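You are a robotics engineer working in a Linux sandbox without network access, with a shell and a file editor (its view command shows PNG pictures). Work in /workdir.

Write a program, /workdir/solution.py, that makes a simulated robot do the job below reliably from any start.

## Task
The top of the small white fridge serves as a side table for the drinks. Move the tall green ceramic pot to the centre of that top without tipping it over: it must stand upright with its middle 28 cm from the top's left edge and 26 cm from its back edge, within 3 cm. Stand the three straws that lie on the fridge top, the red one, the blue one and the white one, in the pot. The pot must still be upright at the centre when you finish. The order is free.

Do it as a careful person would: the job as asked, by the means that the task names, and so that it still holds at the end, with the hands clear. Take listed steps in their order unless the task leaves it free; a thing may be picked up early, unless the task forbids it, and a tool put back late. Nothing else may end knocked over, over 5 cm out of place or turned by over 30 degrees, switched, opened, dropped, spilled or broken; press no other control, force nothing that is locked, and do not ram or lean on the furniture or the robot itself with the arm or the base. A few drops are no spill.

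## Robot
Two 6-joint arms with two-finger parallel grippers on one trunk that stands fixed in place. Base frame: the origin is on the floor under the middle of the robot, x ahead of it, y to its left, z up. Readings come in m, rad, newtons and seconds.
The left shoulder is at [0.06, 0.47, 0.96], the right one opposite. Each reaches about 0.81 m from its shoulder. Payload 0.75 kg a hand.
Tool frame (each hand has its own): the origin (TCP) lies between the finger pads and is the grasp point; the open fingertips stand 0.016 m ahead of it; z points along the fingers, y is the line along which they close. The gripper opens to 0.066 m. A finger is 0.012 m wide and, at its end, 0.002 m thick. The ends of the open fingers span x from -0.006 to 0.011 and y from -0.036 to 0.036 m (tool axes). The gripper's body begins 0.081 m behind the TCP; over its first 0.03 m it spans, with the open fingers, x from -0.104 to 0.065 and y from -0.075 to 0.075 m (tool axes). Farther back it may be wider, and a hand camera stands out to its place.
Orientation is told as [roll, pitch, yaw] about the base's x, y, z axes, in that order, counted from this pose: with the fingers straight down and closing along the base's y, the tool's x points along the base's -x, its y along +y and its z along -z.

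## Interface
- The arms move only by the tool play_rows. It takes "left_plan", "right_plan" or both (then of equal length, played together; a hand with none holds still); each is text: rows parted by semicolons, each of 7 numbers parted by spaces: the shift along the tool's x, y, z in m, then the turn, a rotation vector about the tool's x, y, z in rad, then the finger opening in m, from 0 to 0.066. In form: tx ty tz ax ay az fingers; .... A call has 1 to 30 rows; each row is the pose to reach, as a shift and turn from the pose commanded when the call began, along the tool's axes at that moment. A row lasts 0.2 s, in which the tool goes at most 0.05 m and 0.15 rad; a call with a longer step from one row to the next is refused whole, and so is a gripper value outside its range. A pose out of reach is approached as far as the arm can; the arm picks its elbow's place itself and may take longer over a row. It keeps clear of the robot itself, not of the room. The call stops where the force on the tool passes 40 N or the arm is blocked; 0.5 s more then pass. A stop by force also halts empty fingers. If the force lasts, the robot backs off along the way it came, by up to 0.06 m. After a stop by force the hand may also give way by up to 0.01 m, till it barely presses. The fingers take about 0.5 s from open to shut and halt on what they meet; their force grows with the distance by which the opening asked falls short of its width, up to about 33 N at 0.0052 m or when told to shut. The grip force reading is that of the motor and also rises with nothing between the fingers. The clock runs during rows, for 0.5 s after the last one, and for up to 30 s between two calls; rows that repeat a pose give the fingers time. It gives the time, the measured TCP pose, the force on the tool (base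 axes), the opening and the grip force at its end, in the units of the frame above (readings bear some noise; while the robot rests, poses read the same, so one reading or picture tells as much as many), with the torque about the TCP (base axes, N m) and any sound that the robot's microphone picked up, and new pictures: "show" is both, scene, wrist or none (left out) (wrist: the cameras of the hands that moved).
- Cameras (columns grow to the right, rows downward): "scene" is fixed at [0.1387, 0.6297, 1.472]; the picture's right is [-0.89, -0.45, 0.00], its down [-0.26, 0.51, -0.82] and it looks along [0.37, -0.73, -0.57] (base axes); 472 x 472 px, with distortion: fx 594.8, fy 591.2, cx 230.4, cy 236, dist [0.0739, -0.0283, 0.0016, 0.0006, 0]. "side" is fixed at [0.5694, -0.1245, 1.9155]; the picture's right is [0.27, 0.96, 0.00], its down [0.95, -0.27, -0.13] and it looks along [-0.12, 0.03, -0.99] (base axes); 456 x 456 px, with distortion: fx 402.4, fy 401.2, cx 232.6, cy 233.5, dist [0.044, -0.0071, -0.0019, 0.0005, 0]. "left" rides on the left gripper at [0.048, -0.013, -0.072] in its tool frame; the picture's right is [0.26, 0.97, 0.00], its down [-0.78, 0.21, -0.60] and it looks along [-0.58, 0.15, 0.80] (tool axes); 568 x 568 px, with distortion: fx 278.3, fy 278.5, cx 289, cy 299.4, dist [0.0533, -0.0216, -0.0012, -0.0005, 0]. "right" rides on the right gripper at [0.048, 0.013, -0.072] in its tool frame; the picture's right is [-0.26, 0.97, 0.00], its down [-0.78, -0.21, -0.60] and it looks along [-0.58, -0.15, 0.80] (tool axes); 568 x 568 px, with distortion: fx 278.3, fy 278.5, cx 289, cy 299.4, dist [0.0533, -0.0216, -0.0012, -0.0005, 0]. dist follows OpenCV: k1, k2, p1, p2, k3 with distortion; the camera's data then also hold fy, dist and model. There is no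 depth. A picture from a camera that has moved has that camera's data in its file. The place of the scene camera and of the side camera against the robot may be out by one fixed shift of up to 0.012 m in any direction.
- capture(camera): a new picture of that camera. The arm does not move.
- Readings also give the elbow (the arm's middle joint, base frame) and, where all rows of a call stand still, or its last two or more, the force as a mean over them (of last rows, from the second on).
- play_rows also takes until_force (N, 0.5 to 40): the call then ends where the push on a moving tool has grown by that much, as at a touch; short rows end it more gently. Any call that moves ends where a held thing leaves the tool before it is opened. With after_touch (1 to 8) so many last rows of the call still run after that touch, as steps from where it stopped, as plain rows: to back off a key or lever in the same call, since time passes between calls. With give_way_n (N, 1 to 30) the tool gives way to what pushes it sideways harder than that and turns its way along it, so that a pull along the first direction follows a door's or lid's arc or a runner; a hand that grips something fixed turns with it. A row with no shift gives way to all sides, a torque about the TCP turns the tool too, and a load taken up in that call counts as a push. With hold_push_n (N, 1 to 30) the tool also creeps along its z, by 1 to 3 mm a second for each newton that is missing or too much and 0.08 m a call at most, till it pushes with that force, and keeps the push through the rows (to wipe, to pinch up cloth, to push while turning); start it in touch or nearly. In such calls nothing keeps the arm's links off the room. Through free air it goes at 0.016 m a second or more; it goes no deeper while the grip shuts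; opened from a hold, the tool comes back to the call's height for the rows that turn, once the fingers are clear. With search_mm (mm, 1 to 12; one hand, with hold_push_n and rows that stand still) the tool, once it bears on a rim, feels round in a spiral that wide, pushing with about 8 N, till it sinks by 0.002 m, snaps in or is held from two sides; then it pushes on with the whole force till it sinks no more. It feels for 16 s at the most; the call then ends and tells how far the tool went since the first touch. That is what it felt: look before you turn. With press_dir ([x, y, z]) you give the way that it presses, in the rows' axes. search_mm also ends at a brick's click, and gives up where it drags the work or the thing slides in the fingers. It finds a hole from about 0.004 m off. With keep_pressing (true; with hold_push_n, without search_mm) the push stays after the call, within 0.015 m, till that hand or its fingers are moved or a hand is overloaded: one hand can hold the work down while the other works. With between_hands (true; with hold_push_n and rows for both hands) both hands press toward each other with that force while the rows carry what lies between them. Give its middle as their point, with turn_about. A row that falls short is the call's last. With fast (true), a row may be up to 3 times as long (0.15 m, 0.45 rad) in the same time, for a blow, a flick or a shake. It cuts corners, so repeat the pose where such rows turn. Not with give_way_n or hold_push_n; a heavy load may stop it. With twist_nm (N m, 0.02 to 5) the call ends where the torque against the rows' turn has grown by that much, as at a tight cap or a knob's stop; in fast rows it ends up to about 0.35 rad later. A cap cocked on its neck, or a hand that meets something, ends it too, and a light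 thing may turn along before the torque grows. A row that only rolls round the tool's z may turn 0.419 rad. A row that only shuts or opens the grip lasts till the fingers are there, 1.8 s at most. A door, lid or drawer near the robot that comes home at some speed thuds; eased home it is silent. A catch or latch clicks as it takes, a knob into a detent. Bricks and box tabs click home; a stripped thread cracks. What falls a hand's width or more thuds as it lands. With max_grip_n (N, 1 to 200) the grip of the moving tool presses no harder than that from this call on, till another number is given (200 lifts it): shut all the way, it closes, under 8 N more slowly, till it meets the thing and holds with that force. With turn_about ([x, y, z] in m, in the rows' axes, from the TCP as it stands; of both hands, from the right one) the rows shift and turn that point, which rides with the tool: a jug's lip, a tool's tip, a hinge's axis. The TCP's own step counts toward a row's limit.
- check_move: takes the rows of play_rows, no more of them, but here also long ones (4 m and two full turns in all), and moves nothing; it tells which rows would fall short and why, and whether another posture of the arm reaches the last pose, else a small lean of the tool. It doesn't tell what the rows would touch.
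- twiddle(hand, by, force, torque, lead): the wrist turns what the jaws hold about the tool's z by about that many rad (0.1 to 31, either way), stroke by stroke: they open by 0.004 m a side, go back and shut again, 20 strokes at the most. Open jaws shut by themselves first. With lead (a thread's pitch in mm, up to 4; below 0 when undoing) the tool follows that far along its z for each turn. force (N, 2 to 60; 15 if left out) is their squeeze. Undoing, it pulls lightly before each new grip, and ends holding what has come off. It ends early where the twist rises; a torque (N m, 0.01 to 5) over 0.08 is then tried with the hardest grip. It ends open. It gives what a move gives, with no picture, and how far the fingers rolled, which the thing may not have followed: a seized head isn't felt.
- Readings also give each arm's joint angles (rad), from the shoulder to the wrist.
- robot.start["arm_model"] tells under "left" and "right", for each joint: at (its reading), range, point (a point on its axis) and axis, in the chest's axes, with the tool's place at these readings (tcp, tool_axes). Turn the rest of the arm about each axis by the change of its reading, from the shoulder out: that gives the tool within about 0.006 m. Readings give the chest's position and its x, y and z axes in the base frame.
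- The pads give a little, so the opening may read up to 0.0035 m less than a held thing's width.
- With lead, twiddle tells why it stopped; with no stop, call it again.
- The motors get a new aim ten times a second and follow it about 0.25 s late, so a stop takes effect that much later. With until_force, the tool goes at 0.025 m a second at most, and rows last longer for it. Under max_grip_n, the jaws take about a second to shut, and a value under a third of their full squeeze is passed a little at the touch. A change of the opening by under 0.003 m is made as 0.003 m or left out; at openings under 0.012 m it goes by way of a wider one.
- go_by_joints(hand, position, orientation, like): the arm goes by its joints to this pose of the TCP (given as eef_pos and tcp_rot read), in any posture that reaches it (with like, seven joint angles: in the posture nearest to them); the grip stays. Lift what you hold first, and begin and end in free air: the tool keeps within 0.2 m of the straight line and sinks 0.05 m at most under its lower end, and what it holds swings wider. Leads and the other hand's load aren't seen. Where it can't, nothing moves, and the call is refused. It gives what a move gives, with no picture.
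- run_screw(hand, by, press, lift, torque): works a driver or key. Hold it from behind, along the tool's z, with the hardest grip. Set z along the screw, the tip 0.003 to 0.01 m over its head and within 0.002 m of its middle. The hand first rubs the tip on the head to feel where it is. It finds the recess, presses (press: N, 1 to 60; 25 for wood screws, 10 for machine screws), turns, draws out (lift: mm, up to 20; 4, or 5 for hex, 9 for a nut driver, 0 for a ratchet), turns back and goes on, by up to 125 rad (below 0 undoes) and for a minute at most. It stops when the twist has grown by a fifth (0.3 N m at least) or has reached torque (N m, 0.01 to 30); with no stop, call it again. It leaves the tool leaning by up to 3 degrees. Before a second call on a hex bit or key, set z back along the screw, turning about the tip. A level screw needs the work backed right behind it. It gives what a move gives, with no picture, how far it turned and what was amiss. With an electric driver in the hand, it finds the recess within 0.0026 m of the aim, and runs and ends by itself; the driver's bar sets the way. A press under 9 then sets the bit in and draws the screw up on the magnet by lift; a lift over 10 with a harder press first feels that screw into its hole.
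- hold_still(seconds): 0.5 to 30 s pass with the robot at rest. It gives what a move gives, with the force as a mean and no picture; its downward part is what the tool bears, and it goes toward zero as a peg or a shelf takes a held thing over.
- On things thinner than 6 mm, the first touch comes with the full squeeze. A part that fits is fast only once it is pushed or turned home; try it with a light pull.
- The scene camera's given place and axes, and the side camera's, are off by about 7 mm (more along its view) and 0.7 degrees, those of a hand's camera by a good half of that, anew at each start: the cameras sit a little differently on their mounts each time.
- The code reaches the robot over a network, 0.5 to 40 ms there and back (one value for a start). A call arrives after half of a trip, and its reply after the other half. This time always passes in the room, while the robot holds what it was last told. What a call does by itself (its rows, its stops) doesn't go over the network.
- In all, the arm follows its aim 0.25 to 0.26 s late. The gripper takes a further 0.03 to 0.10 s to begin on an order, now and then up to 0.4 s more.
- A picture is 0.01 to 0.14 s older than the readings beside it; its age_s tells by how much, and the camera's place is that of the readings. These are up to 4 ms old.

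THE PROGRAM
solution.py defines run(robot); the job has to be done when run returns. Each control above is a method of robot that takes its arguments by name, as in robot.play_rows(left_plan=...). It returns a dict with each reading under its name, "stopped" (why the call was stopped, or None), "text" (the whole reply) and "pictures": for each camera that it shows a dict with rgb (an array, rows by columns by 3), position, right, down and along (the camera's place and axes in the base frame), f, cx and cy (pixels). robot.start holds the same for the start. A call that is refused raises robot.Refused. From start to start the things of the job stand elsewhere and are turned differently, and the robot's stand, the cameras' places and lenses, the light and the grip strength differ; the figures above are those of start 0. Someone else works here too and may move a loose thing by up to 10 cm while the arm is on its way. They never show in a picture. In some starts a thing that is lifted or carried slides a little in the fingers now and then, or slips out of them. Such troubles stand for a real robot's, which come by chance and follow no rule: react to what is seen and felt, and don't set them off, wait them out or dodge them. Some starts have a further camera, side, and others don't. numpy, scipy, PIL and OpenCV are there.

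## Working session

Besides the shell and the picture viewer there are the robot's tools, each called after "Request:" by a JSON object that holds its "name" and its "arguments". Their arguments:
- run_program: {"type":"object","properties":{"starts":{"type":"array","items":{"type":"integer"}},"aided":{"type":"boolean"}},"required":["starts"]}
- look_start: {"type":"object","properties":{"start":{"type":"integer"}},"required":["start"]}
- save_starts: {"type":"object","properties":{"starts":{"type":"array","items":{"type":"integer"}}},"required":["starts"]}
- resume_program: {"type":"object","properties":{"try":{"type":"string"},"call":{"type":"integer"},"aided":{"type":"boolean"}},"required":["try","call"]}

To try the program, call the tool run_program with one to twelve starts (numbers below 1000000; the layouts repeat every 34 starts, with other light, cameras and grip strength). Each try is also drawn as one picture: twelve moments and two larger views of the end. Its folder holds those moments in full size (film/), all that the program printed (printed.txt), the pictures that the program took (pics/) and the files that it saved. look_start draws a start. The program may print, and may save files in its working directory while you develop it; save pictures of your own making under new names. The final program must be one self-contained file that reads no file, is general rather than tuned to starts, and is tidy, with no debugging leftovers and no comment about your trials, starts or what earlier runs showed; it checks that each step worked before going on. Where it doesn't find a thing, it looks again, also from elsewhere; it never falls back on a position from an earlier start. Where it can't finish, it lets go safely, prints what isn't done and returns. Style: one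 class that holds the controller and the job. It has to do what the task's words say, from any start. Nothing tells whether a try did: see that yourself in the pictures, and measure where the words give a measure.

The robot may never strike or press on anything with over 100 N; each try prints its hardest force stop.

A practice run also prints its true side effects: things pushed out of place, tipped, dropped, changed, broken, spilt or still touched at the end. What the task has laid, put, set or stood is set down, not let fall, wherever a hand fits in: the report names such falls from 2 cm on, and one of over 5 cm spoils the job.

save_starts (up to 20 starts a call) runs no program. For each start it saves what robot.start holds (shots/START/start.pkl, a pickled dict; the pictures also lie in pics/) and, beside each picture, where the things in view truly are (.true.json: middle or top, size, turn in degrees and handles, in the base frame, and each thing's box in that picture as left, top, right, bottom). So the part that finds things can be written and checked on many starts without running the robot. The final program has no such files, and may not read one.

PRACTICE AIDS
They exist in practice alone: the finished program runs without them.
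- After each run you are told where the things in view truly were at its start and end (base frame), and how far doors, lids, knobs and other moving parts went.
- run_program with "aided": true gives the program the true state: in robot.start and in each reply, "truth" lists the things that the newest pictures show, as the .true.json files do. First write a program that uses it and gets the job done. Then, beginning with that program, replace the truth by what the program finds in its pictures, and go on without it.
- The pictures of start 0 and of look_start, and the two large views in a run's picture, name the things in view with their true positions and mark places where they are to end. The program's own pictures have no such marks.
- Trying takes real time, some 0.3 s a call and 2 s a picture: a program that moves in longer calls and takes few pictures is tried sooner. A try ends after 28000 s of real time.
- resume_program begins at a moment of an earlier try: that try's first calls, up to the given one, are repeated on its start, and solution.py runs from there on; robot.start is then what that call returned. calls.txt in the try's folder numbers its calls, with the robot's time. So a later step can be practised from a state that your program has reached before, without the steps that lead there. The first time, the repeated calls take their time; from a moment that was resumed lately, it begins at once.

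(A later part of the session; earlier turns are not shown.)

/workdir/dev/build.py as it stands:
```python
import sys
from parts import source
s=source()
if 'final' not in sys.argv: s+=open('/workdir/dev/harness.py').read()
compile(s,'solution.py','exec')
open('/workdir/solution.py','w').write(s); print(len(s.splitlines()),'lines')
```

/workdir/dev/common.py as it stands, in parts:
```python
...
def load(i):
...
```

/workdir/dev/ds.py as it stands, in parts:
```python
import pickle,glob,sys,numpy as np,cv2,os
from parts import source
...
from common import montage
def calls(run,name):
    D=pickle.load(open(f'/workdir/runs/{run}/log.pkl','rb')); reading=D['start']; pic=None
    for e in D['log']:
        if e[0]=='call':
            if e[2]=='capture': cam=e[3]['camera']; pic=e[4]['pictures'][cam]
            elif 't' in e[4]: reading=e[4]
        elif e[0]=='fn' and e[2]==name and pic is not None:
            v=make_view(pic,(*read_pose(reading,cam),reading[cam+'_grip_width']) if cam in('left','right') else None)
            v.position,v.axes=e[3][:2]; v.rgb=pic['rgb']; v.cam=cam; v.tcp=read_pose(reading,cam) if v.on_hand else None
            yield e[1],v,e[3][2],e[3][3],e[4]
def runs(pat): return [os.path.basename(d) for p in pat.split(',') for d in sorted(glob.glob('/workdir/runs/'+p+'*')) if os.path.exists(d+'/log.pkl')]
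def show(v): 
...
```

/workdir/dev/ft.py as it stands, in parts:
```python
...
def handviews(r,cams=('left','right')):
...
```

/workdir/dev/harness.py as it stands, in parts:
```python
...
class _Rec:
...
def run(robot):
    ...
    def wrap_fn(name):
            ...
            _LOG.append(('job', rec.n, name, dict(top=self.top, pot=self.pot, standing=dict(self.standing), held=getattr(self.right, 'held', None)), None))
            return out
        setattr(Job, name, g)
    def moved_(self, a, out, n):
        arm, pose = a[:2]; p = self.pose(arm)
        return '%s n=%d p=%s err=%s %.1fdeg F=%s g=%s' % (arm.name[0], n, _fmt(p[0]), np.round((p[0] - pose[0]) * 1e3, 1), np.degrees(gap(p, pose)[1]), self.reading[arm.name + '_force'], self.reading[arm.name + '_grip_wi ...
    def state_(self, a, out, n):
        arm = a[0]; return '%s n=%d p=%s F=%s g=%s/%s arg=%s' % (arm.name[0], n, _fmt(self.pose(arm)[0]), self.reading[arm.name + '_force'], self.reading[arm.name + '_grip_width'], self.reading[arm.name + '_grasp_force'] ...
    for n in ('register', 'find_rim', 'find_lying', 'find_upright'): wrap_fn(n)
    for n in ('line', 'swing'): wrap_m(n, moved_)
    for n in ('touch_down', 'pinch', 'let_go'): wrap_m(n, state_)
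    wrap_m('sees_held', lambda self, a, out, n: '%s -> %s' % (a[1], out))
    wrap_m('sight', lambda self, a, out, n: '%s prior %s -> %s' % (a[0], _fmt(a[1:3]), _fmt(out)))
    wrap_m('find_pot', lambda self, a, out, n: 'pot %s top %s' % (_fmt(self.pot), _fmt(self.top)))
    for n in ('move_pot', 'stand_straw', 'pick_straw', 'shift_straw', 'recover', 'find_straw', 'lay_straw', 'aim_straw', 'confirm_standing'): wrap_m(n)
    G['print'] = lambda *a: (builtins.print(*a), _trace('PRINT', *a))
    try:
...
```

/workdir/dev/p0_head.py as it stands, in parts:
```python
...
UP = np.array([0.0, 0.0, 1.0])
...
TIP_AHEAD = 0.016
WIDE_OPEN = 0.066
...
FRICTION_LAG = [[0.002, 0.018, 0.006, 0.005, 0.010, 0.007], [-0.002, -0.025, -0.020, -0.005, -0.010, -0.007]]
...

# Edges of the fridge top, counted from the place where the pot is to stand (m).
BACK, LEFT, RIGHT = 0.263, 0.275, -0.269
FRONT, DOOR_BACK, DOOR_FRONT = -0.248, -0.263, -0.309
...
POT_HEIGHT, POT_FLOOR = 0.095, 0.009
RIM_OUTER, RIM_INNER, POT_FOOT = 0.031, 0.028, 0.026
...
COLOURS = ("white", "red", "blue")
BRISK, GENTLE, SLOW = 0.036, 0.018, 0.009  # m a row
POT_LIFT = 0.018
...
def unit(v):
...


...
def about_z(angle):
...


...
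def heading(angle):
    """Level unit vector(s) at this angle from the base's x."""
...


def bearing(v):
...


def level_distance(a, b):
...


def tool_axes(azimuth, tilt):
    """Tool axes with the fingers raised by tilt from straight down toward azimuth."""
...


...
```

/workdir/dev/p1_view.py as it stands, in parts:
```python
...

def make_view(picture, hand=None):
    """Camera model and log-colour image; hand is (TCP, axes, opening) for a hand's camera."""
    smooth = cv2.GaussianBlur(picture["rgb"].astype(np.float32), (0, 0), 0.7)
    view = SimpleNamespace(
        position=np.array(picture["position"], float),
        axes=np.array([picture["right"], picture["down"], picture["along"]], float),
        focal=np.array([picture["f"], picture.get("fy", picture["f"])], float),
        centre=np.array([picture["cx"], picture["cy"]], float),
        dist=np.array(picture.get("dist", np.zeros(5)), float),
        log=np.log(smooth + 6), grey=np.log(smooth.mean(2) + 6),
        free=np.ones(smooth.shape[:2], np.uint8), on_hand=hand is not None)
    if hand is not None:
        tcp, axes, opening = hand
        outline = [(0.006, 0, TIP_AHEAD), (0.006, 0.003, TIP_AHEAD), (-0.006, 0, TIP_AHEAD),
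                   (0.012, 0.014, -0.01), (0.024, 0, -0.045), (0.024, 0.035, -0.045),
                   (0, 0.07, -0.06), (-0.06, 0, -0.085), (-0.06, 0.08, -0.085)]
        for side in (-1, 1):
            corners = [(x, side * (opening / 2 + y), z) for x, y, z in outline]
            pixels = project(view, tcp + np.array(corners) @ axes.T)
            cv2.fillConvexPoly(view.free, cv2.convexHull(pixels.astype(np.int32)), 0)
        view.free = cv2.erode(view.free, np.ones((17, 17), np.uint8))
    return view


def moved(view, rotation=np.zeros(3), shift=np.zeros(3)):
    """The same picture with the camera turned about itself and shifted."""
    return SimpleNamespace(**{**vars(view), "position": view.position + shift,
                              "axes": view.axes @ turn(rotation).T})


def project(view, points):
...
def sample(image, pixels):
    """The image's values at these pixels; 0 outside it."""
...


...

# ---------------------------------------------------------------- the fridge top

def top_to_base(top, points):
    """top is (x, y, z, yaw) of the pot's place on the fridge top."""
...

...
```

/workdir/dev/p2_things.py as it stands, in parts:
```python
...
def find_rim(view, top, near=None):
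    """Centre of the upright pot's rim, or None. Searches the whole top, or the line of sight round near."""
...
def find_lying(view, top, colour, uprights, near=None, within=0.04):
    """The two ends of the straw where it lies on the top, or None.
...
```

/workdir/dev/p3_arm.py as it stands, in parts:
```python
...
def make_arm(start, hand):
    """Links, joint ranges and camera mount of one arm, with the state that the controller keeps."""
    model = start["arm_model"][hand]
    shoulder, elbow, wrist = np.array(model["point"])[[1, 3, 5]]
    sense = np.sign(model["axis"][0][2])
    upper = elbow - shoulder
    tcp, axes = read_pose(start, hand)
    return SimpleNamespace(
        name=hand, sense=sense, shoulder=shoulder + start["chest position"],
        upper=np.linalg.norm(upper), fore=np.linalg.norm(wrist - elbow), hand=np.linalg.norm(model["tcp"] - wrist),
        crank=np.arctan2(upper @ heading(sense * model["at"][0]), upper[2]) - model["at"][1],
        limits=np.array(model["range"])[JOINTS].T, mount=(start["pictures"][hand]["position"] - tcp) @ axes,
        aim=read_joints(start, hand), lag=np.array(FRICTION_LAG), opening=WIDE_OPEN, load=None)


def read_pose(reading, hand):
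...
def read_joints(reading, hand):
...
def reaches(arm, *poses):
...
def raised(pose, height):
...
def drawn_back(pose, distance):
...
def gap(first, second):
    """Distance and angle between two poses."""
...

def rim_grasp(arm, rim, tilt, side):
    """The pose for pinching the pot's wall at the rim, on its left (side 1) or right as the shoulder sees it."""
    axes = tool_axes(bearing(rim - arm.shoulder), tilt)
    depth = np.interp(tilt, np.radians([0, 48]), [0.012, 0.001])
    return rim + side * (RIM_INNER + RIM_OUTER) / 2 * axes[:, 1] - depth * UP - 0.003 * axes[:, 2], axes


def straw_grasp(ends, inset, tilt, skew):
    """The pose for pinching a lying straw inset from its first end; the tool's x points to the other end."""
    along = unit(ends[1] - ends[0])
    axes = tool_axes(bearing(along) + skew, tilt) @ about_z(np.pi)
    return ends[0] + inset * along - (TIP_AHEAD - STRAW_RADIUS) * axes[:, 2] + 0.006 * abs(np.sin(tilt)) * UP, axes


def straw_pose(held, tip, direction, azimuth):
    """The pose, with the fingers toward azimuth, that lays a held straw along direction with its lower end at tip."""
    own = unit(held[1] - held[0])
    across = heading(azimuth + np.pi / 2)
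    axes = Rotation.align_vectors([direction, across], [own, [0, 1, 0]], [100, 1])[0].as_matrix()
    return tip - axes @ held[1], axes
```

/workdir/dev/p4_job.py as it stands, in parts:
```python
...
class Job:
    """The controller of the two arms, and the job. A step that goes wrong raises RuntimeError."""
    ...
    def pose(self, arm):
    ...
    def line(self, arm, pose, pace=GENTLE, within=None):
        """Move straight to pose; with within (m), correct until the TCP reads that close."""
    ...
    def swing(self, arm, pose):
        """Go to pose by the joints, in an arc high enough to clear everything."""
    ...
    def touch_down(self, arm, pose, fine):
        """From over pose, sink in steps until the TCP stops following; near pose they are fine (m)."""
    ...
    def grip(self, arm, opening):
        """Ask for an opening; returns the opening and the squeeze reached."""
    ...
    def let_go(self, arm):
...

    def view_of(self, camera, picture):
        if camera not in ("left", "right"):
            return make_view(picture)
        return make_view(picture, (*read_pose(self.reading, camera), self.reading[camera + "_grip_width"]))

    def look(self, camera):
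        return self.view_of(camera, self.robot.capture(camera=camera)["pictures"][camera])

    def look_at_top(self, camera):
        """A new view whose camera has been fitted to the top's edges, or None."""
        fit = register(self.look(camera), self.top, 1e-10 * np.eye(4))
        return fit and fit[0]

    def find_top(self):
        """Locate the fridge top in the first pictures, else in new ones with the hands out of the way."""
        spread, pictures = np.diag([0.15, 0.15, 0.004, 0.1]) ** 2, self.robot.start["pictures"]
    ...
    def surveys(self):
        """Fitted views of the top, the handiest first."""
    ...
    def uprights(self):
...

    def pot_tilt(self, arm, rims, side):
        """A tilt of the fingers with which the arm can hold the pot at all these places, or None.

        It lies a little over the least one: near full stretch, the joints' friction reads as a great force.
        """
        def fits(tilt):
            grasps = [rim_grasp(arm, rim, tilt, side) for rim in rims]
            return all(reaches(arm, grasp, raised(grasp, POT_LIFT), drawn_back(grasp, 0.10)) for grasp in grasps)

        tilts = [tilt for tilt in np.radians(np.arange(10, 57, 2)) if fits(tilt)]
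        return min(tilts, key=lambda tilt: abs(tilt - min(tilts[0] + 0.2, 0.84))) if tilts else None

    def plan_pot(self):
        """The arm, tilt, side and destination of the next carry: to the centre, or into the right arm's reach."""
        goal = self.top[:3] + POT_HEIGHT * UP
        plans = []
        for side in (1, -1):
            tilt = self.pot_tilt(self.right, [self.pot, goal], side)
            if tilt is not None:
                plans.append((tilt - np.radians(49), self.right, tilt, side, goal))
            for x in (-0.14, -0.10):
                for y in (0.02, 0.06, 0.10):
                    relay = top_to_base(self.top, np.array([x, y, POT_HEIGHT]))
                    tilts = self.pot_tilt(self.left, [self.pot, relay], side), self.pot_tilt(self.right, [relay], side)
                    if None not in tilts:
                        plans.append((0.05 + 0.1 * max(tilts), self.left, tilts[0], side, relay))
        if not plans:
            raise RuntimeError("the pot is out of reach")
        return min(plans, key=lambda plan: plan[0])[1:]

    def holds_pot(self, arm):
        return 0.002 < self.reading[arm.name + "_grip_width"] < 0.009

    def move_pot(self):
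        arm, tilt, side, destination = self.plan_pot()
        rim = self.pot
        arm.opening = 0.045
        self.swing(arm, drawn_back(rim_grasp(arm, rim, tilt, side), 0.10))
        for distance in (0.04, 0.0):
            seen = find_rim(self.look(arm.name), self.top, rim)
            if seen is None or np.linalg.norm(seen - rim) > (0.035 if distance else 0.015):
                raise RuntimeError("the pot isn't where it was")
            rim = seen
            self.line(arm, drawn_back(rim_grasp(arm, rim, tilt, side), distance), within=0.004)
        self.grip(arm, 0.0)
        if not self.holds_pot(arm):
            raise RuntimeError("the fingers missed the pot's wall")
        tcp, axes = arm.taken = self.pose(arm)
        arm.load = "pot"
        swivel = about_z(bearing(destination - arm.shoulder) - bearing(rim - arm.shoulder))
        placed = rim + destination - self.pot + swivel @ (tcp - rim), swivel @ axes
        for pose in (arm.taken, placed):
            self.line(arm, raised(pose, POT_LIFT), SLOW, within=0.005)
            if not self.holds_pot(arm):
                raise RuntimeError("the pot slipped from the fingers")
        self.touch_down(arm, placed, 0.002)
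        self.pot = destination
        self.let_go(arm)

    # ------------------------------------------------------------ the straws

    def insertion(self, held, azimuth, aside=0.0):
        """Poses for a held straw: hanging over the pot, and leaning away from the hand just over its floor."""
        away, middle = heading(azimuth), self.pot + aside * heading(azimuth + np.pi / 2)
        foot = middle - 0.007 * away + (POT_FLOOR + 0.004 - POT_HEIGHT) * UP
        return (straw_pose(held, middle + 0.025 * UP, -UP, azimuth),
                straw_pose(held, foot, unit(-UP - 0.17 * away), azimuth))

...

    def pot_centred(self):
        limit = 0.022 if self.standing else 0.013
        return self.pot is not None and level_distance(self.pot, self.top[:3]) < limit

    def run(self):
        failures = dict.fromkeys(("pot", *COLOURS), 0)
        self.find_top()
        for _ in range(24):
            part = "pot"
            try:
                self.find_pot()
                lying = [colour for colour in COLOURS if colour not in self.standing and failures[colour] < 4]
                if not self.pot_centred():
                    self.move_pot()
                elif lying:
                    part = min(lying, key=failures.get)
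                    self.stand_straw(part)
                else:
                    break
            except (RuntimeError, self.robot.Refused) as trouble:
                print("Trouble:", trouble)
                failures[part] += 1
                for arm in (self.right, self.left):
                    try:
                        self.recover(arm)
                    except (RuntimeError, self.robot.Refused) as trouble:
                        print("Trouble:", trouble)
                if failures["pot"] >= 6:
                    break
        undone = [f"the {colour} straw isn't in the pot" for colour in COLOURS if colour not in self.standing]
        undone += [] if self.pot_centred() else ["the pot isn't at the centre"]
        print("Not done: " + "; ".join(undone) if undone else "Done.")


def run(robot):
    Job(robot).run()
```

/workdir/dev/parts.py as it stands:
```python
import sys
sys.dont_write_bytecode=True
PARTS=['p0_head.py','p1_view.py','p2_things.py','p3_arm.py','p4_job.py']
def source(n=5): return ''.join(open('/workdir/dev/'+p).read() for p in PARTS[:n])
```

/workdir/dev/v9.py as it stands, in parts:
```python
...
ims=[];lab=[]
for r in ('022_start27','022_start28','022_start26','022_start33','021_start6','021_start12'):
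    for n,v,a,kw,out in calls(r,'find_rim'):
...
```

```bash
cd /workdir/dev; cat > ft4.py <<'E'
from ft import *
sh=np.array([6.3,5.1,3,5.25])*1e-3
def tips(view,hand):
    tcp,axes,opening=hand; T=[];F=[]
    grid=np.arange(-30,30.1,.5); shifts=np.stack(np.meshgrid(grid,grid),-1).reshape(-1,1,2)
    for side in(-1,1):
        (a,b,c,w)=sh
        corners=tcp+(np.array([(w+a,b,-.004),(w,0,TIP_AHEAD),(-w,0,TIP_AHEAD),(-w-c,0,-.004)])+[0,opening/2,0])*[1,side,1]@axes.T
        px=project(view,corners); score=0
        for p,q in zip(px,px[1:]):
            n=side*unit(q-p)[::-1]*[-1,1]
            pts=np.linspace(p,q,12)[1:-1]+shifts
            score=score+np.tanh((sample(view.grey,pts+1.5*n)-sample(view.grey,pts-1.5*n))/1.5).mean(1)/3
        best=np.argmax(score); T.append(px[1]); F.append(shifts[best,0])
    return np.array(T),np.array(F)
X=[]
for r in runs('021,022'):
    for n,c,P,R in handviews(r,('right',)):
        if n>0:
            hand=(*read_pose(R,c),R[c+'_grip_width']); v=make_view(P,hand); T,F=tips(v,hand)
            X.append(F.ravel()); print(r[4:],np.round((v.position-hand[0])@hand[1]*1e3,1),np.round(v.axes[2]@hand[1],2),np.round(v.focal),np.round(T.ravel()-np.tile(v.centre,2)),F.ravel()); break
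X=np.array(X); print(X.mean(0)); u,s,vt=np.linalg.svd(X-X.mean(0),full_matrices=False); print(np.round(s/len(X)**.5,1)); print(np.round(vt,2))
E
python3 -B ft4.py
```

```text
start10 [ 49.2  13.3 -72. ] [-0.58 -0.15  0.8 ] [278. 278.] [-91. -24.  92. -68.] [  4.  -14.5   1.  -15.5]
start12 [ 48.9  13.2 -72.3] [-0.58 -0.15  0.8 ] [278. 278.] [-91. -25.  91. -69.] [-11.5   7.5   5.5   4.5]
start15 [ 48.7  12.3 -72.2] [-0.58 -0.15  0.8 ] [278. 278.] [-90. -26.  94. -70.] [ -8.5 -21.5 -10.  -26. ]
start17 [ 48.7  13.6 -71.9] [-0.58 -0.15  0.8 ] [278. 278.] [-93. -25.  90. -69.] [ 1.5 -7.  -4.  -7.5]
start18 [ 48.   12.4 -71.7] [-0.58 -0.15  0.8 ] [278. 278.] [-90. -28.  94. -72.] [ -9.5 -15.5 -18.  -17.5]
start19 [ 48.8  12.4 -72.5] [-0.58 -0.15  0.8 ] [278. 278.] [-89. -26.  94. -69.] [ -4.   3. -11.   5.]
start20 [ 48.9  13.  -71.9] [-0.58 -0.15  0.8 ] [278. 278.] [-91. -25.  92. -69.] [ -9.5 -13.5   5.  -20. ]
start21 [ 47.9  12.3 -71.8] [-0.58 -0.15  0.8 ] [278. 278.] [-91. -28.  94. -72.] [-26.5   2.5 -11.   -4.5]
start22 [ 49.   12.3 -72.1] [-0.58 -0.15  0.8 ] [278. 278.] [-89. -26.  94. -70.] [-8.  -7.5 -9.5 -8.5]
start23 [ 47.9  13.4 -71.8] [-0.58 -0.15  0.8 ] [278. 278.] [-93. -27.  91. -71.] [  1.5  -6.5   5.5 -11. ]
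start6 [ 47.7  13.1 -71.8] [-0.58 -0.15  0.8 ] [278. 278.] [-92. -27.  92. -72.] [ -1.5 -15.5   6.5 -22.5]
start7 [ 48.4  12.  -72. ] [-0.58 -0.15  0.8 ] [278. 278.] [-89. -27.  95. -72.] [-12.5 -11.  -14.  -12.5]
start24 [ 47.8  12.4 -71.8] [-0.58 -0.15  0.8 ] [278. 278.] [-90. -27.  94. -72.] [ -4.  -17.5   5.5 -25. ]
start25 [ 47.9  13.2 -72.1] [-0.58 -0.15  0.8 ] [278. 278.] [-92. -28.  92. -72.] [ -5.  -19.5  -3.  -24. ]
start26 [ 48.2  11.9 -71.8] [-0.58 -0.15  0.8 ] [278. 278.] [-90. -27.  95. -72.] [-11.  -10.    0.5 -18. ]
start27 [ 47.4  12.7 -71.8] [-0.58 -0.15  0.8 ] [278. 278.] [-92. -28.  92. -73.] [  2.5 -11.   21.  -21. ]
start28 [ 48.7  12.9 -70.9] [-0.58 -0.15  0.8 ] [278. 278.] [-92. -25.  93. -69.] [  4.  -22.    0.5 -27. ]
start29 [ 47.9  12.3 -72. ] [-0.58 -0.15  0.8 ] [278. 278.] [-91. -28.  94. -72.] [  0.  -9. -13.  -8.]
start30 [ 47.9  12.9 -72.1] [-0.58 -0.15  0.8 ] [278. 278.] [-92. -28.  92. -72.] [-2.   2.5  3.5 -1. ]
start31 [ 48.1  12.4 -71.8] [-0.58 -0.15  0.8 ] [278. 278.] [-91. -27.  94. -71.] [ -0.5 -15.    1.  -19. ]
start32 [ 48.7  13.6 -72.2] [-0.58 -0.15  0.8 ] [278. 278.] [-92. -25.  91. -69.] [-1.5 -3.5  9.  -8.5]
start33 [ 48.8  13.1 -71.8] [-0.58 -0.15  0.8 ] [278. 278.] [-91. -25.  92. -69.] [-12.5   8.   -1.    6.5]
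start34 [ 48.5  13.6 -72.2] [-0.58 -0.15  0.8 ] [278. 278.] [-92. -26.  90. -70.] [-6.  -6.5 -1.  -9.5]
start35 [ 48.1  11.8 -72.3] [-0.58 -0.15  0.8 ] [278. 278.] [-88. -28.  96. -72.] [-0.5 -1.  -6.5 -0.5]
[ -5.04166667  -8.5         -1.5625     -12.125     ]
[13.4  9.2  5.8  0.6]
[[-0.22  0.62 -0.18  0.73]
 [ 0.38  0.24  0.88  0.13]
 [ 0.87 -0.11 -0.39  0.27]
 [-0.2  -0.74  0.2   0.61]]
```

```bash
cd /workdir/dev; python3 - <<'E'
s=open('p1_view.py').read()
old=s[s.index('def make_view'):s.index('def moved')]
new='''def make_view(picture):
    """Camera model and log-colour image; free marks the pixels that no finger covers."""
    smooth = cv2.GaussianBlur(picture["rgb"].astype(np.float32), (0, 0), 0.7)
    return SimpleNamespace(
        position=np.array(picture["position"], float),
        axes=np.array([picture["right"], picture["down"], picture["along"]], float),
        focal=np.array([picture["f"], picture.get("fy", picture["f"])], float),
        centre=np.array([picture["cx"], picture["cy"]], float),
        dist=np.array(picture.get("dist", np.zeros(5)), float),
        log=np.log(smooth + 6), grey=np.log(smooth.mean(2) + 6),
        free=np.ones(smooth.shape[:2], np.uint8), on_hand=False)


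'''
s=s.replace(old,new)
s=s.replace('''# ---------------------------------------------------------------- the fridge top
''','''# ---------------------------------------------------------------- the fingers

def on_finger(points, side, pose, opening):
    """Points given from a finger's inner face (tool axes, y outward), in the base frame."""
    return pose[0] + (np.array(points) + [0, opening / 2, 0]) * [1, side, 1] @ pose[1].T


def mask_fingers(view, pose, opening):
    for side in (-1, 1):
        pixels = project(view, on_finger(FINGER_HULL, side, pose, opening))
        cv2.fillConvexPoly(view.free, cv2.convexHull(pixels.astype(np.int32)), 0)
    view.free, view.on_hand = cv2.erode(view.free, np.ones((17, 17), np.uint8)), True


def mount_error(view, pose, opening):
    """The shift (tool axes) of a hand's camera that puts the open fingertips where it shows them, or None."""
    grid = np.arange(-34.0, 35)
    shifts = np.stack(np.meshgrid(grid, grid), -1).reshape(-1, 1, 2)
    tips, found = [], []
    for side in (-1, 1):
        outline = on_finger(FINGERTIP, side, pose, opening)
        corners, contrasts = project(view, outline), []
        for first, second in zip(corners, corners[1:]):
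            edge = np.linspace(first, second, 12)[1:-1] + shifts
            outward = 1.5 * side * unit(second - first)[::-1] * [-1, 1]
            contrasts.append(np.tanh(sample(view.grey, edge + outward) - sample(view.grey, edge - outward)).mean(1))
        score = np.mean(contrasts, 0) + np.min(contrasts, 0)
        if score.max() < 0.6:
            return None
        tips.append(outline[1:3].mean(0))
        found.append(project(view, tips[-1]) + shifts[np.argmax(score), 0])
    fit = least_squares(lambda shift: (project(moved(view, shift=pose[1] @ shift), np.array(tips)) - found).ravel(),
                        np.zeros(3), x_scale=0.01)
    return fit.x if np.linalg.norm(fit.fun) < 2.5 and np.linalg.norm(fit.x) < 0.018 else None


# ---------------------------------------------------------------- the fridge top
''')
open('p1_view.py','w').write(s)
s=open('p0_head.py').read()
s=s.replace('''
# Edges of the fridge top''','''# A finger, from the middle of its inner face: its outline at the tip as the hand's camera sees it, and its hull.
FINGERTIP = [(0.0116, 0.0051, -0.004), (0.0053, 0, TIP_AHEAD), (-0.0053, 0, TIP_AHEAD), (-0.0083, 0, -0.004)]
FINGER_HULL = [(0.006, 0, TIP_AHEAD), (0.006, 0.003, TIP_AHEAD), (-0.006, 0, TIP_AHEAD), (0.012, 0.014, -0.01),
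               (0.024, 0, -0.045), (0.024, 0.035, -0.045), (0, 0.07, -0.06), (-0.06, 0, -0.085), (-0.06, 0.08, -0.085)]

# Edges of the fridge top''')
open('p0_head.py','w').write(s)
s=open('ds.py').read()
s=s.replace("v=make_view(pic,(*read_pose(reading,cam),reading[cam+'_grip_width']) if cam in('left','right') else None)","v=make_view(pic)\n            if cam in('left','right'): mask_fingers(v,read_pose(reading,cam),reading[cam+'_grip_width'])")
open('ds.py','w').write(s)
E
cat > ft5.py <<'E'
from ft import *
import multiprocessing as mp
def one(r):
    out={'left':[],'right':[]}
    for n,c,P,R in handviews(r):
        o=R[c+'_grip_width']
        if o<.04 or len(out[c])>11: continue
        out[c].append(mount_error(make_view(P),read_pose(R,c),o))
    s=r[4:]
    for c in out:
        X=np.array([x for x in out[c] if x is not None]).reshape(-1,3)*1e3
        s+=' | '+''.join('.' if x is None else 'x' for x in out[c])+(' %s dev %.1f'%(np.round(np.median(X,0),1),np.abs(X-np.median(X,0)).max()) if len(X) else '')
    return s
with mp.Pool(2) as p:
    for s in p.imap(one,runs('021,022')): print(s)
E
python3 -B ft5.py
```

```text
start10 | .xxxx.xxxxx. [-2.9 -0.7 -0. ] dev 1.1 | .xxxxx.xxxxx [-3.  -1.6 -4.6] dev 2.3
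start12 | x...x.x.xxx. [-1.8  1.3 -2.5] dev 2.0 | xxxxxxxxxxxx [-3.1  0.6  8.9] dev 2.0
start15 | ............ | xxxxx.xxxxxx [-7.3  1.4 -5.3] dev 1.2
start17 | x.xxx.xxx.x. [-0.5  1.6  4.1] dev 2.1 | .xxxx..xxxxx [-0.7  0.5 -4.1] dev 1.4
start18 | xxxx..x..xx. [-1.9  2.6  5.8] dev 0.6 | xxxxx.xxxxxx [-4.1  3.8 -7. ] dev 1.2
start19 | xx.xx..xx.x [-0.2  0.9  1.8] dev 1.0 | .xxxxx..x... [ 2.1  3.3 -2.6] dev 0.7
start20 | xxxxx.xx.xx. [-7.  -2.8  5.9] dev 1.2 | .xxxxx...xxx [-8.4 -1.2  3.8] dev 1.6
start21 | ............ | xxxxxxx.xxxx [-6.8  4.6  8.1] dev 0.8
start22 | ............ | xxxxxxxxxxxx [-2.8  2.4 -1.8] dev 1.4
start23 | xx...xx...xx [-0.6 -5.2  1. ] dev 1.1 | xxxx.xxxxxxx [-3.  -1.7  0.2] dev 1.8
start6 | x.xxx.xxxxx. [-0.   0.2  4.9] dev 0.5 | .xx.x.x...xx [-7.4 -2.3  0.1] dev 0.7
start7 | .......x... [ 1.2  4.6 -1.9] dev 0.0 | .xxx.x.xxxxx [-4.4  3.4 -2.4] dev 7.0
start24 | .x.xxxx..xxx [ 0.3 -2.6 -6.7] dev 0.7 | xxx..xx.xxxx [-8.1 -2.3  0.4] dev 1.1
start25 | xxx......... [-5.   0.  -1.2] dev 0.8 | .xx.xxxxxxxx [-7.3 -0.1 -3.7] dev 1.1
start26 | .xxxxx.xxxxx [-9.   2.3 -0.2] dev 1.1 | .xxxxx..xxx. [-7.5  0.1  3.4] dev 1.4
start27 | .x.xxxxxx [ 1.  -3.8 -1. ] dev 0.9 | .........x.. [-7.3 -6.3  5. ] dev 0.0
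start28 | xx.xxxxxxxxx [-0.1  0.   0.2] dev 1.0 | xxxx.xxx.xxx [-5.6 -2.6 -6.4] dev 0.9
start29 | .x.xx.x..x.. [-3.5  0.6  0.8] dev 1.2 | .xxxxxxx..xx [ 0.   2.5 -8.3] dev 1.2
start30 | xxx.xxxxxxx. [-2.5 -1.4 -2. ] dev 0.6 | .xxxxxxx.xxx [-1.9 -0.7  3.1] dev 1.4
start31 | xxx.x..xxxx. [-0.6  0.2  0.5] dev 0.8 | .xx.xx.xxxxx [-5.7 -1.3 -2.9] dev 0.8
start32 | ..xxxxx [-2.9  2.   6.6] dev 0.4 | xxxxxxx [-3.8 -1.9  3.4] dev 6.1
start33 | ......x..... [-6.9  4.9  1.2] dev 0.0 | .xxxx..xxxxx [-1.4  1.9  7.5] dev 1.1
start34 | ........x... [-4.3  3.7  3.9] dev 0.0 | .xxxxxxxxxxx [-4.1  0.4  1.1] dev 1.7
start35 | ..x.x....... [-4.   3.7  2.1] dev 0.2 | .xxxxx.xxx.. [ 0.5  1.  -3.1] dev 1.4
```

```bash
cd /workdir/dev; cat > ft6.py <<'E'
from ft import *
src=source().replace("        if score.max() < 0.6:","        print(round(float(score.max()),2),shifts[np.argmax(score),0],end=' ')\n        if score.max() < 0.0:").replace("    return fit.x if np.linalg.norm(fit.fun) < 2.5","    print(np.round(fit.x*1e3,1),np.round(fit.fun,1))\n    return fit.x if np.linalg.norm(fit.fun) < 2.5")
H={};exec(src,H)
for r,c in(('021_start15','left'),('021_start21','left'),('021_start22','left'),('022_start27','right'),('022_start33','left'),('022_start34','left')):
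    k=0
    for n,_,P,R in handviews(r,(c,)):
        k+=1
        if k>4: break
        print(r[4:],n,end=' '); H['mount_error'](make_view(P),read_pose(R,c),R[c+'_grip_width'])
E
python3 -B ft6.py
```

```text
start15 0 0.45 [-2. 31.] 1.43 [-18.  -3.] [13.   1.2 -9.7] [  3.  -13.   -3.2  14.3]
start15 7 1.27 [-15.  -5.] 1.28 [-17.  -1.] [ 1.5  5.7 -2.3] [-0.5  2.   0.5 -2.2]
start15 9 1.26 [-14.  -6.] 0.72 [-17.   0.] [ 1.7  5.4 -2.7] [-0.7  3.   0.8 -3.3]
start15 17 1.22 [-14.  -7.] 1.71 [-16.  -2.] [ 0.9  5.4 -2.5] [-0.6  2.4  0.6 -2.6]
start21 0 1.41 [-10. -12.] 1.26 [ 8. -3.] [-6.3  1.7  6.9] [-0.4  1.7  0.5 -1.9]
start21 108 1.18 [ -8. -13.] 1.49 [10. -3.] [-6.7  1.   7. ] [-0.5  2.2  0.6 -2.4]
start21 110 0.73 [ -9. -12.] 1.76 [10. -3.] [-6.6  1.2  7.3] [-0.4  1.6  0.4 -1.8]
start21 113 1.15 [ -8. -14.] 1.49 [11. -4.] [-7.2  1.   7.2] [-0.5  2.   0.5 -2.2]
start22 0 1.05 [-26. -12.] 1.25 [-12.  -2.] [-3.5  7.3  4.7] [-0.7  2.8  0.7 -3.1]
start22 7 0.47 [ 29. -33.] 1.59 [-14.  -2.] [ 10.1  -6.5 -39.3] [ -4.6  18.5   4.7 -19.5]
start22 9 0.26 [-32.   8.] 1.66 [-13.  -2.] [-2.2  8.   9.8] [ 1.5 -6.3 -1.6  6.9]
start22 111 1.16 [-23.  -9.] 1.29 [-11.  -1.] [-2.6  6.3  4.1] [-0.5  2.2  0.6 -2.4]
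start27 0 1.09 [  3. -12.] 1.67 [ 22. -22.] [-7.6 -5.9  4.8] [-0.4 -1.9  0.4  1.7]
start27 3 1.57 [  2. -11.] 1.69 [ 21. -21.] [-7.4 -5.4  5.1] [-0.5 -1.9  0.4  1.7]
start27 6 1.35 [  4. -16.] 1.17 [ 16. -24.] [-8.5 -5.4  3.9] [-0.4 -1.8  0.4  1.7]
start27 8 0.85 [  4. -14.] 0.8 [ 16. -22.] [-8.  -5.3  4.3] [-0.5 -1.9  0.4  1.8]
start33 0 0.58 [-16. -20.] 1.31 [ -3. -17.] [-6.9  4.9  1.6] [ 0.2 -0.9 -0.2  1. ]
start33 7 1.19 [-14. -25.] 0.91 [ -6. -14.] [-7.6  5.4  2.2] [-0.9  3.5  0.9 -3.8]
start33 9 0.31 [ 19. -32.] 1.11 [ -6. -18.] [  0.8  -2.8 -25. ] [-2.1  8.4  2.2 -8.9]
start33 118 0.76 [26.  0.] 1.51 [ -6. -15.] [  7.4  -6.  -22.6] [ 0.9 -3.7 -1.   4. ]
start34 0 1.56 [-13. -16.] 0.93 [-1. -6.] [-5.6  3.6  3.7] [-0.7  2.7  0.7 -3. ]
start34 80 0.47 [6. 9.] 1.45 [-4. -5.] [ 4.1 -1.3 -6.1] [ 1.2 -5.2 -1.3  5.7]
start34 82 1.26 [-14. -12.] 1.72 [-1. -4.] [-4.7  3.6  4.5] [-0.5  1.8  0.5 -2.1]
start34 86 0.76 [-10. -13.] 1.44 [-5. -5.] [-3.2  3.4  0.7] [-0.6  2.7  0.7 -3. ]
```

```bash
cd /workdir/dev; python3 - <<'E'
s=open('p1_view.py').read()
old=s[s.index('def mount_error'):s.index('# ---------------------------------------------------------------- the fridge top')]
new='''def find_fingertip(view, outline, side, grid):
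    """The pixel of a fingertip's middle, from the shift of its dark outline that fits best; and how well it fits."""
    shifts = np.stack(np.meshgrid(grid, grid), -1).reshape(-1, 1, 2)
    corners, contrasts = project(view, outline), []
    for first, second in zip(corners, corners[1:]):
        edge = np.linspace(first, second, 12)[1:-1] + shifts
        outward = 1.5 * side * unit(second - first)[::-1] * [-1, 1]
        contrasts.append(np.tanh(sample(view.grey, edge + outward) - sample(view.grey, edge - outward)).mean(1))
    score = np.mean(contrasts, 0) + np.min(contrasts, 0)
    return corners[1:3].mean(0) + shifts[np.argmax(score), 0], score.max()


def mount_error(view, pose, opening):
    """The shift (tool axes) of a hand's camera that puts the open fingertips where it shows them, or None."""
    outlines = {side: on_finger(FINGERTIP, side, pose, opening) for side in (-1, 1)}
    tips = np.array([outline[1:3].mean(0) for outline in outlines.values()])
    shift = np.zeros(3)
    for grid in (np.arange(-34.0, 35), np.arange(-6, 6.1, 0.5)):
        pixels, scores = zip(*(find_fingertip(moved(view, shift=pose[1] @ shift), outline, side, grid)
                               for side, outline in outlines.items()))
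        fit = least_squares(lambda x: (project(moved(view, shift=pose[1] @ x), tips) - pixels).ravel(),
                            shift, x_scale=0.01)
        shift = fit.x
    return shift if min(scores) > 0.8 and np.linalg.norm(fit.fun) < 3 and np.linalg.norm(shift) < 0.018 else None


'''
s=s.replace(old,new); open('p1_view.py','w').write(s)
E
python3 -B ft5.py
```

```text
start10 | .xxxx.xxxxxx [-2.4 -0.7  0.1] dev 14.4 | .xx.xx.x..xx [-2.5 -1.5 -4.5] dev 1.7
start12 | x.x.x...x.x. [-1.6  1.3 -2.3] dev 1.0 | xxxxxx.xxxxx [-3.   0.6  9.4] dev 1.5
start15 | .x.x..x.x..x [ 1.5  5.3 -3.3] dev 0.7 | xxxx...xxxxx [-6.5  1.4 -4.2] dev 0.9
start17 | x.xxx.x.x.x. [-0.7  1.6  4.3] dev 1.5 | .xxxx.....xx [-0.5  0.6 -3.7] dev 1.3
start18 | xxxx..x..xx. [-1.9  2.6  6. ] dev 1.0 | xxxx....xxx. [-3.9  3.7 -6.5] dev 1.1
start19 | xx.xx..xx.x [-0.5  0.9  2.1] dev 1.2 | .xxx........ [ 1.8  3.2 -2.6] dev 0.6
start20 | xx..x.xx..x. [-6.7 -2.8  7.3] dev 1.5 | .xx.xx...xxx [-7.2 -1.1  5. ] dev 1.1
start21 | xx.x.x.x.x.x [-6.   1.   7.8] dev 0.6 | .x.x..x.x... [-6.6  4.5  9.1] dev 0.7
start22 | x..xxxx..xxx [-2.7  6.6  4.9] dev 0.8 | .xxxxx.xxxxx [-2.6  2.4 -1.4] dev 1.4
start23 | xx.......... [-1.3 -5.2  1.7] dev 0.8 | xxx..xx.xxxx [-2.7 -1.8  0.6] dev 1.8
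start6 | x.xxx.xxxxx. [-0.3  0.4  4.9] dev 0.6 | .x..x..x.... [-6.2 -2.1  0.8] dev 0.4
start7 | .x..x.xxx.. [ 1.3  4.9 -2. ] dev 0.6 | .xxx.......x [-4.3  3.3 -1.7] dev 0.7
start24 | .x.xxxx..xx. [ 0.2 -2.6 -6.9] dev 0.7 | xxx..x..xx.. [-7.1 -2.4  1.5] dev 0.8
start25 | xx.xx..xxx.x [-4.3  0.7 -0.4] dev 0.9 | .xx...xxxxxx [-6.6  0.2 -3. ] dev 0.9
start26 | .x.xx..xxxx. [-7.8  2.4  1. ] dev 0.8 | .xxxxxxxxxxx [-7.   0.1  4.4] dev 1.3
start27 | .x.xxxxxx [ 0.7 -3.5 -1. ] dev 0.5 | xxx.xx..xxx. [-6.7 -5.5  6. ] dev 1.1
start28 | .x.xxxxxxxxx [-0.3 -0.1  0.2] dev 0.4 | xxxx.xxx.xxx [-4.7 -2.6 -5.7] dev 1.1
start29 | xx.x.....x.. [-3.2  0.5  1.7] dev 1.0 | .xx.xxx....x [-0.1  2.5 -8.2] dev 0.8
start30 | xxx.xx.xxxx. [-2.2 -1.4 -1.8] dev 0.7 | .xxxxxxxxxxx [-1.9 -0.5  3.3] dev 1.2
start31 | xx.....x.xx. [-0.8 -0.   0.9] dev 0.6 | .xx.xx....xx [-5.1 -1.3 -2. ] dev 0.7
start32 | ..xxxxx [-2.8  2.   6.9] dev 0.3 | .xxx... [-3.6 -2.1  4.3] dev 0.2
start33 | .x..x.x.x.x. [-6.   4.9  2.6] dev 1.2 | .xxxx...xxxx [-1.8  1.8  7.8] dev 0.7
start34 | x.xxx...x.x. [-4.   3.6  4.8] dev 3.3 | .xxxxxxxxxxx [-3.7  0.4  1.6] dev 1.3
start35 | x.x.x.x.x.x. [-3.6  3.7  2.8] dev 1.0 | .xx....xx..x [-0.   0.  -3.1] dev 1.3
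```

```bash
cd /workdir/dev; python3 - <<'E'
s=open('p1_view.py').read()
s=s.replace("min(scores) > 0.8 and","min(scores) > 0.7 and"); open('p1_view.py','w').write(s)
s=open('p3_arm.py').read()
old=s[s.index('def rim_grasp'):s.index('def straw_grasp')]
new='''def rim_grasp(arm, rim, tilt, side):
    """The pose for pinching the pot's wall at the rim, on its left (side 1) or right as the shoulder sees it.

    The fingers are wedges: the more they are tilted, the less deep and the farther ahead their tips must be
    for their backs to clear the rim.
    """
    azimuth = bearing(rim - arm.shoulder)
    axes = tool_axes(azimuth, tilt)
    depth, ahead = (np.interp(tilt, np.radians([0, 48]), ends) for ends in ([0.026, 0.013], [0, 0.012]))
    corner = rim + side * (RIM_INNER + RIM_OUTER) / 2 * axes[:, 1] + ahead * heading(azimuth) - depth * UP
    return corner - axes @ FINGERTIP[1], axes


def over_rim(grasp):
    return drawn_back(raised(grasp, 0.022), 0.014)


def least_tilt(arm, rims, side):
    """The least tilt of the fingers with which the arm can hold the pot at all these places; inf if none."""
    for tilt in np.radians(np.arange(10, 53, 1)):
        grasps = [rim_grasp(arm, rim, tilt, side) for rim in rims]
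        if all(reaches(arm, grasp, raised(grasp, POT_LIFT), drawn_back(grasp, 0.10)) for grasp in grasps):
            return tilt
    return np.inf


'''
s=s.replace(old,new)
s=s.replace("aim=read_joints(start, hand), lag=np.array(FRICTION_LAG), opening=WIDE_OPEN, load=None)","mount_errors=[], aim=read_joints(start, hand), lag=np.array(FRICTION_LAG), opening=WIDE_OPEN, load=None)")
open('p3_arm.py','w').write(s)
s=open('p4_job.py').read()
old=s[s.index('    def view_of'):s.index('    def look(self')]
new='''    def view_of(self, camera, picture):
        """The view for a picture; a hand's camera is placed by where it shows the fingertips."""
        view, arm = make_view(picture), {"left": self.left, "right": self.right}.get(camera)
        if arm is None:
            return view
        pose, opening = self.pose(arm), self.reading[camera + "_grip_width"]
        error = mount_error(view, pose, opening) if opening > 0.04 and len(arm.mount_errors) < 5 else None
        if error is not None:
            arm.mount_errors.append(error)
        if arm.mount_errors:
            view = moved(view, shift=pose[1] @ np.median(arm.mount_errors, axis=0))
        mask_fingers(view, pose, opening)
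        return view

'''
s=s.replace(old,new)
old=s[s.index('    def pot_tilt'):s.index('    # ------------------------------------------------------------ the straws')]
new='''    def plan_pot(self):
        """The arm, tilt, side and destination of the next carry: to the centre, or into the right arm's reach."""
        goal = top_to_base(self.top, np.array([-0.006, 0, POT_HEIGHT]))  # the stretched arm delivers a little beyond
        plans = []
        for side in (1, -1):
            tilt = least_tilt(self.right, [self.pot, goal], side)
            plans.append((tilt, self.right, tilt, side, goal))
            for x, y in product((-0.14, -0.10), (0.02, 0.06, 0.10)):
                relay = top_to_base(self.top, np.array([x, y, POT_HEIGHT]))
                tilt, onward = least_tilt(self.left, [self.pot, relay], side), least_tilt(self.right, [relay, goal], side)
                plans.append((max(tilt, onward, 0.6) + 0.05 + 0.02 * tilt, self.left, tilt, side, relay))
        cost, arm, tilt, side, destination = min(plans, key=lambda plan: plan[0])
        if cost == np.inf:
            raise RuntimeError("the pot is out of reach")
        # A little more tilt bends the elbow: near full stretch, the joints' friction reads as a great force.
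        return arm, max(tilt, min(tilt + 0.1, 0.82)), side, destination

    def holds_pot(self, arm):
        return 0.002 < self.reading[arm.name + "_grip_width"] < 0.011

    def move_pot(self):
        arm, tilt, side, destination = self.plan_pot()
        rim = self.pot
        arm.opening = 0.045
        self.swing(arm, drawn_back(rim_grasp(arm, rim, tilt, side), 0.10))
        for slack in (0.035, 0.012):
            seen = find_rim(self.look(arm.name), self.top, rim)
            if seen is None or np.linalg.norm(seen - rim) > slack:
                raise RuntimeError("the pot isn't where it was")
            rim, grasp = seen, rim_grasp(arm, seen, tilt, side)
            self.line(arm, over_rim(grasp), within=0.003)
        self.line(arm, grasp, SLOW)
        if gap(self.pose(arm), grasp)[0] > 0.008:
            raise RuntimeError("the finger didn't get into the pot")
        self.grip(arm, 0.0)
        if not self.holds_pot(arm):
            raise RuntimeError("the fingers missed the pot's wall")
        tcp, axes = arm.taken = self.pose(arm)
        arm.load = "pot"
        swivel = about_z(bearing(destination - arm.shoulder) - bearing(rim - arm.shoulder))
        placed = rim + destination - self.pot + swivel @ (tcp - rim), swivel @ axes
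        for pose in (arm.taken, placed):
            self.line(arm, raised(pose, POT_LIFT), SLOW, within=0.005)
            if not self.holds_pot(arm):
                raise RuntimeError("the pot slipped from the fingers")
        self.touch_down(arm, placed, 0.002)
        self.pot = destination
        self.let_go(arm)

'''
s=s.replace(old,new)
open('p4_job.py','w').write(s)
E
cat > pt.py <<'E'
from ds import *
import time
for k in range(34):
    S=pickle.load(open(f'/workdir/shots/{k}/start.pkl','rb'))
    import json; T=[t for f in glob.glob(f'/workdir/shots/{k}/pics/*.true.json') for t in json.load(open(f))] if k==0 else None
    if k==0: print(str(T)[:300])
    break
class R: start=S
j=Job(R)
for ty,pots in((-.06,[(.453,.053),(.59,.119),(.611,.055),(.619,.046),(.403,-.068),(.377,.136),(.513,.158),(.657,.007),(.52,.107),(.614,-.057)]),(-.01,[(.511,.234),(.465,.21)]),(-.11,[(.433,.08),(.506,.064)]),(-.16,[(.411,-.034),(.454,.038)])):
    j.top=np.array([.6,ty,.85,0])
    for p in pots:
        j.pot=np.r_[p,.945]; t=time.time()
        try: a,tilt,side,d=j.plan_pot(); print(ty,p,a.name,round(np.degrees(tilt)),side,d[:2],'%.1fs'%(time.time()-t))
        except RuntimeError as e: print(ty,p,e)
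E
python3 -B pt.py
```

```text
['time_s', 'things', 'time_s', 'things', 'time_s', 'things', 'time_s', 'things']
-0.06 (0.453, 0.053) right 42 1 [ 0.594 -0.06 ] 0.1s
-0.06 (0.59, 0.119) left 32 1 [0.46 0.  ] 0.1s
-0.06 (0.611, 0.055) left 47 1 [ 0.46 -0.04] 0.1s
-0.06 (0.619, 0.046) left 47 1 [ 0.46 -0.04] 0.1s
-0.06 (0.403, -0.068) right 42 1 [ 0.594 -0.06 ] 0.1s
-0.06 (0.377, 0.136) right 45 1 [ 0.594 -0.06 ] 0.1s
-0.06 (0.513, 0.158) left 21 1 [0.46 0.04] 0.1s
-0.06 (0.657, 0.007) the pot is out of reach
-0.06 (0.52, 0.107) left 21 1 [0.46 0.04] 0.1s
-0.06 (0.614, -0.057) right 47 1 [ 0.594 -0.06 ] 0.1s
-0.01 (0.511, 0.234) left 16 1 [0.46 0.09] 0.1s
-0.01 (0.465, 0.21) left 16 1 [0.46 0.09] 0.1s
-0.11 (0.433, 0.08) right 40 1 [ 0.594 -0.11 ] 0.1s
-0.11 (0.506, 0.064) left 29 1 [ 0.46 -0.01] 0.1s
-0.16 (0.411, -0.034) right 27 1 [ 0.594 -0.16 ] 0.1s
-0.16 (0.454, 0.038) right 34 1 [ 0.594 -0.16 ] 0.1s
```

```bash
cd /workdir/dev; cat > sl.py <<'E'
import re,sys,glob,numpy as np
for p in sys.argv[1].split(','):
  for d in sorted(glob.glob('/workdir/runs/'+p+'*')):
    s=d[14:]+':';mode=None
    for l in open(d+'/trace.txt'):
        if 'aim_straw' in l: mode=1; s+=' |'+l.split(',')[1][0]
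        if 'confirm_standing' in l: mode=0
        m=re.search(r'sight \w+ prior (\(.*?\)) -> (.*)',l)
        if m and mode:
            pr=np.array(eval(m.group(1))); o=eval(m.group(2))
            if o is None: s+=' None'; continue
            t=np.array(o[1]); e=(t[np.argmin(np.linalg.norm(t-pr[1],axis=1))]-pr[1])*1e3
            s+=' %.0f/%+.0f'%(np.hypot(*e[:2]),e[2])
    print(s)
E
python3 sl.py 021,022; cat > pe.py <<'E'
import re,sys,glob,numpy as np,json,os
for p in sys.argv[1].split(','):
  for d in sorted(glob.glob('/workdir/runs/'+p+'*')):
    L=[l for l in open(d+'/trace.txt') if 'find_pot' in l]
    f=lambda l:np.round((np.array(eval(re.search(r'pot (\[.*?\])',l).group(1)))[:2]-np.array(eval(re.search(r'top (\[.*?\])',l).group(1)))[:2])*1e3).astype(int).tolist()
    X=[f(l) for l in L]; print(d[14:],[x for x in X if np.hypot(*x)<40][:7])
E
python3 pe.py 022
```

```text
021_start10: |r 16/-15 1/+0 |b 14/-17 2/+7
021_start12: |r 15/-13 3/+5 |b 14/-15 2/+5
021_start15: |r 8/-4 1/+2 |b 8/-1 3/-2
021_start17: |r 6/-21 4/+6 |b 7/-15 1/-0
021_start18: |r 2/-1 |b 4/+4
021_start19: |r 2/-11 |b 4/-6
021_start20: |w 16/+6 3/+3 |r 16/-4 3/+3 |b 12/-7 4/+6
021_start21: |r 9/-4 3/+2 |b 8/-7 3/+5 |w 9/-4 3/+4
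021_start22: |r 10/-5 2/+4 |b 7/-2 2/-1
021_start23: |r 20/-16 1/+7 |b 18/-13 4/+5
021_start6: |r 13/-5 2/+1 |b 11/-5 2/+5
021_start7: |r 5/-6 |b 4/-5
022_start24: |w 7/-3 2/-3 |r 5/-17 |b 9/-15 5/+4
022_start25: |w 14/+2 3/+1 |r 12/-0 0/+1 |b 14/-1 2/+5
022_start26: |w 9/+1 1/-1 |r 9/-2 1/+3 |b 9/-2 1/+4
022_start27:
022_start28:
022_start29: |w 8/+0 1/+0 |r 7/-8 2/+4 |b 7/-7 2/+7
022_start30: |w 7/-4 2/-5 |r 5/-9 |b 4/-14
022_start31: |w 23/-7 0/+4 |r 21/-9 2/+4 |b 22/-9 2/+4
022_start32:
022_start33: |w 5/-3 |r 6/-15 1/+4 |b 8/-14 2/+5
022_start34: |w 7/-1 3/+5 |r 10/-5 3/+5 |b 10/-5 3/+5
022_start35: |w 6/+0 0/-6 |r 3/-17 |b 5/-16
022_start24 [[4, -3], [4, -3], [4, -3], [4, -2]]
022_start25 [[-3, 5], [-2, 6], [-2, 6], [-4, 6]]
022_start26 [[-1, 3], [-1, 3], [-1, 3], [-1, 3]]
022_start27 []
022_start28 []
022_start29 [[2, 7], [2, 9], [2, 9], [2, 10]]
022_start30 [[6, -1], [6, -1], [6, -1], [6, -1]]
022_start31 [[-1, 14], [-2, -3], [-5, -8], [-2, -4], [-2, -4]]
022_start32 []
022_start33 [[-3, 1], [-3, 1], [-3, 1], [-3, 1]]
022_start34 [[6, 11], [5, 10], [6, 10], [6, 10]]
022_start35 [[1, 4], [2, 3], [0, 3], [0, 3]]
```

```bash
cd /workdir/dev; grep -c "over_rim\|mount_error" p1_view.py p3_arm.py p4_job.py; python3 - <<'E'
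s=open('p4_job.py').read()
old=s[s.index('    def pot_centred'):s.index('def run(robot)')]
new='''    def pot_centred(self):
        limit = 0.022 if self.standing else 0.016
        return self.pot is not None and level_distance(self.pot, self.top[:3]) < limit

    def recheck_straws(self):
        """Strike out the straws that count as standing but are seen lying on the top."""
        view = next((view for view in self.surveys() if view.on_hand), None)
        for colour in list(self.standing):
            if view and find_lying(view, self.top, colour, self.uprights()) is not None:
                del self.standing[colour]

    def attempt(self, step, *arguments):
        """Whether the step went through."""
        try:
            step(*arguments)
            return True
        except (RuntimeError, ValueError, cv2.error, self.robot.Refused) as trouble:
            print("Trouble:", trouble)
            return False

    def work(self):
        self.find_top()
        failures = dict.fromkeys(("pot", *COLOURS), 0)
        for _ in range(24):
            part, went_well = "pot", self.attempt(self.find_pot)
            if went_well and not self.pot_centred():
                went_well = self.attempt(self.move_pot)
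            elif went_well:
                if len(self.standing) == len(COLOURS):
                    self.recheck_straws()
                lying = [colour for colour in COLOURS if colour not in self.standing and failures[colour] < 4]
                if not lying:
                    return
                part = min(lying, key=failures.get)
                went_well = self.attempt(self.stand_straw, part)
            if not went_well:
                failures[part] += 1
                for arm in (self.right, self.left):
                    self.attempt(self.recover, arm)
                if failures["pot"] >= 6:
                    return

    def run(self):
        self.attempt(self.work)
        for arm in (self.right, self.left):
            if self.attempt(self.recover, arm):
                self.attempt(self.rest, arm)
        undone = [f"the {colour} straw isn't in the pot" for colour in COLOURS if colour not in self.standing]
        undone += [] if self.pot_centred() else ["the pot isn't seen upright at the centre"]
        print("Not done: " + "; ".join(undone) if undone else "Done.")


'''
s=s.replace(old,new); open('p4_job.py','w').write(s)
h=open('harness.py').read()
h=h.replace("for n in ('register', 'find_rim', 'find_lying', 'find_upright'): wrap_fn(n)","for n in ('register', 'find_rim', 'find_lying', 'find_upright', 'mount_error'): wrap_fn(n)")
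open('harness.py','w').write(h)
E
python3 -B build.py
```

```text
p1_view.py:1
p3_arm.py:2
p4_job.py:5
1185 lines
```

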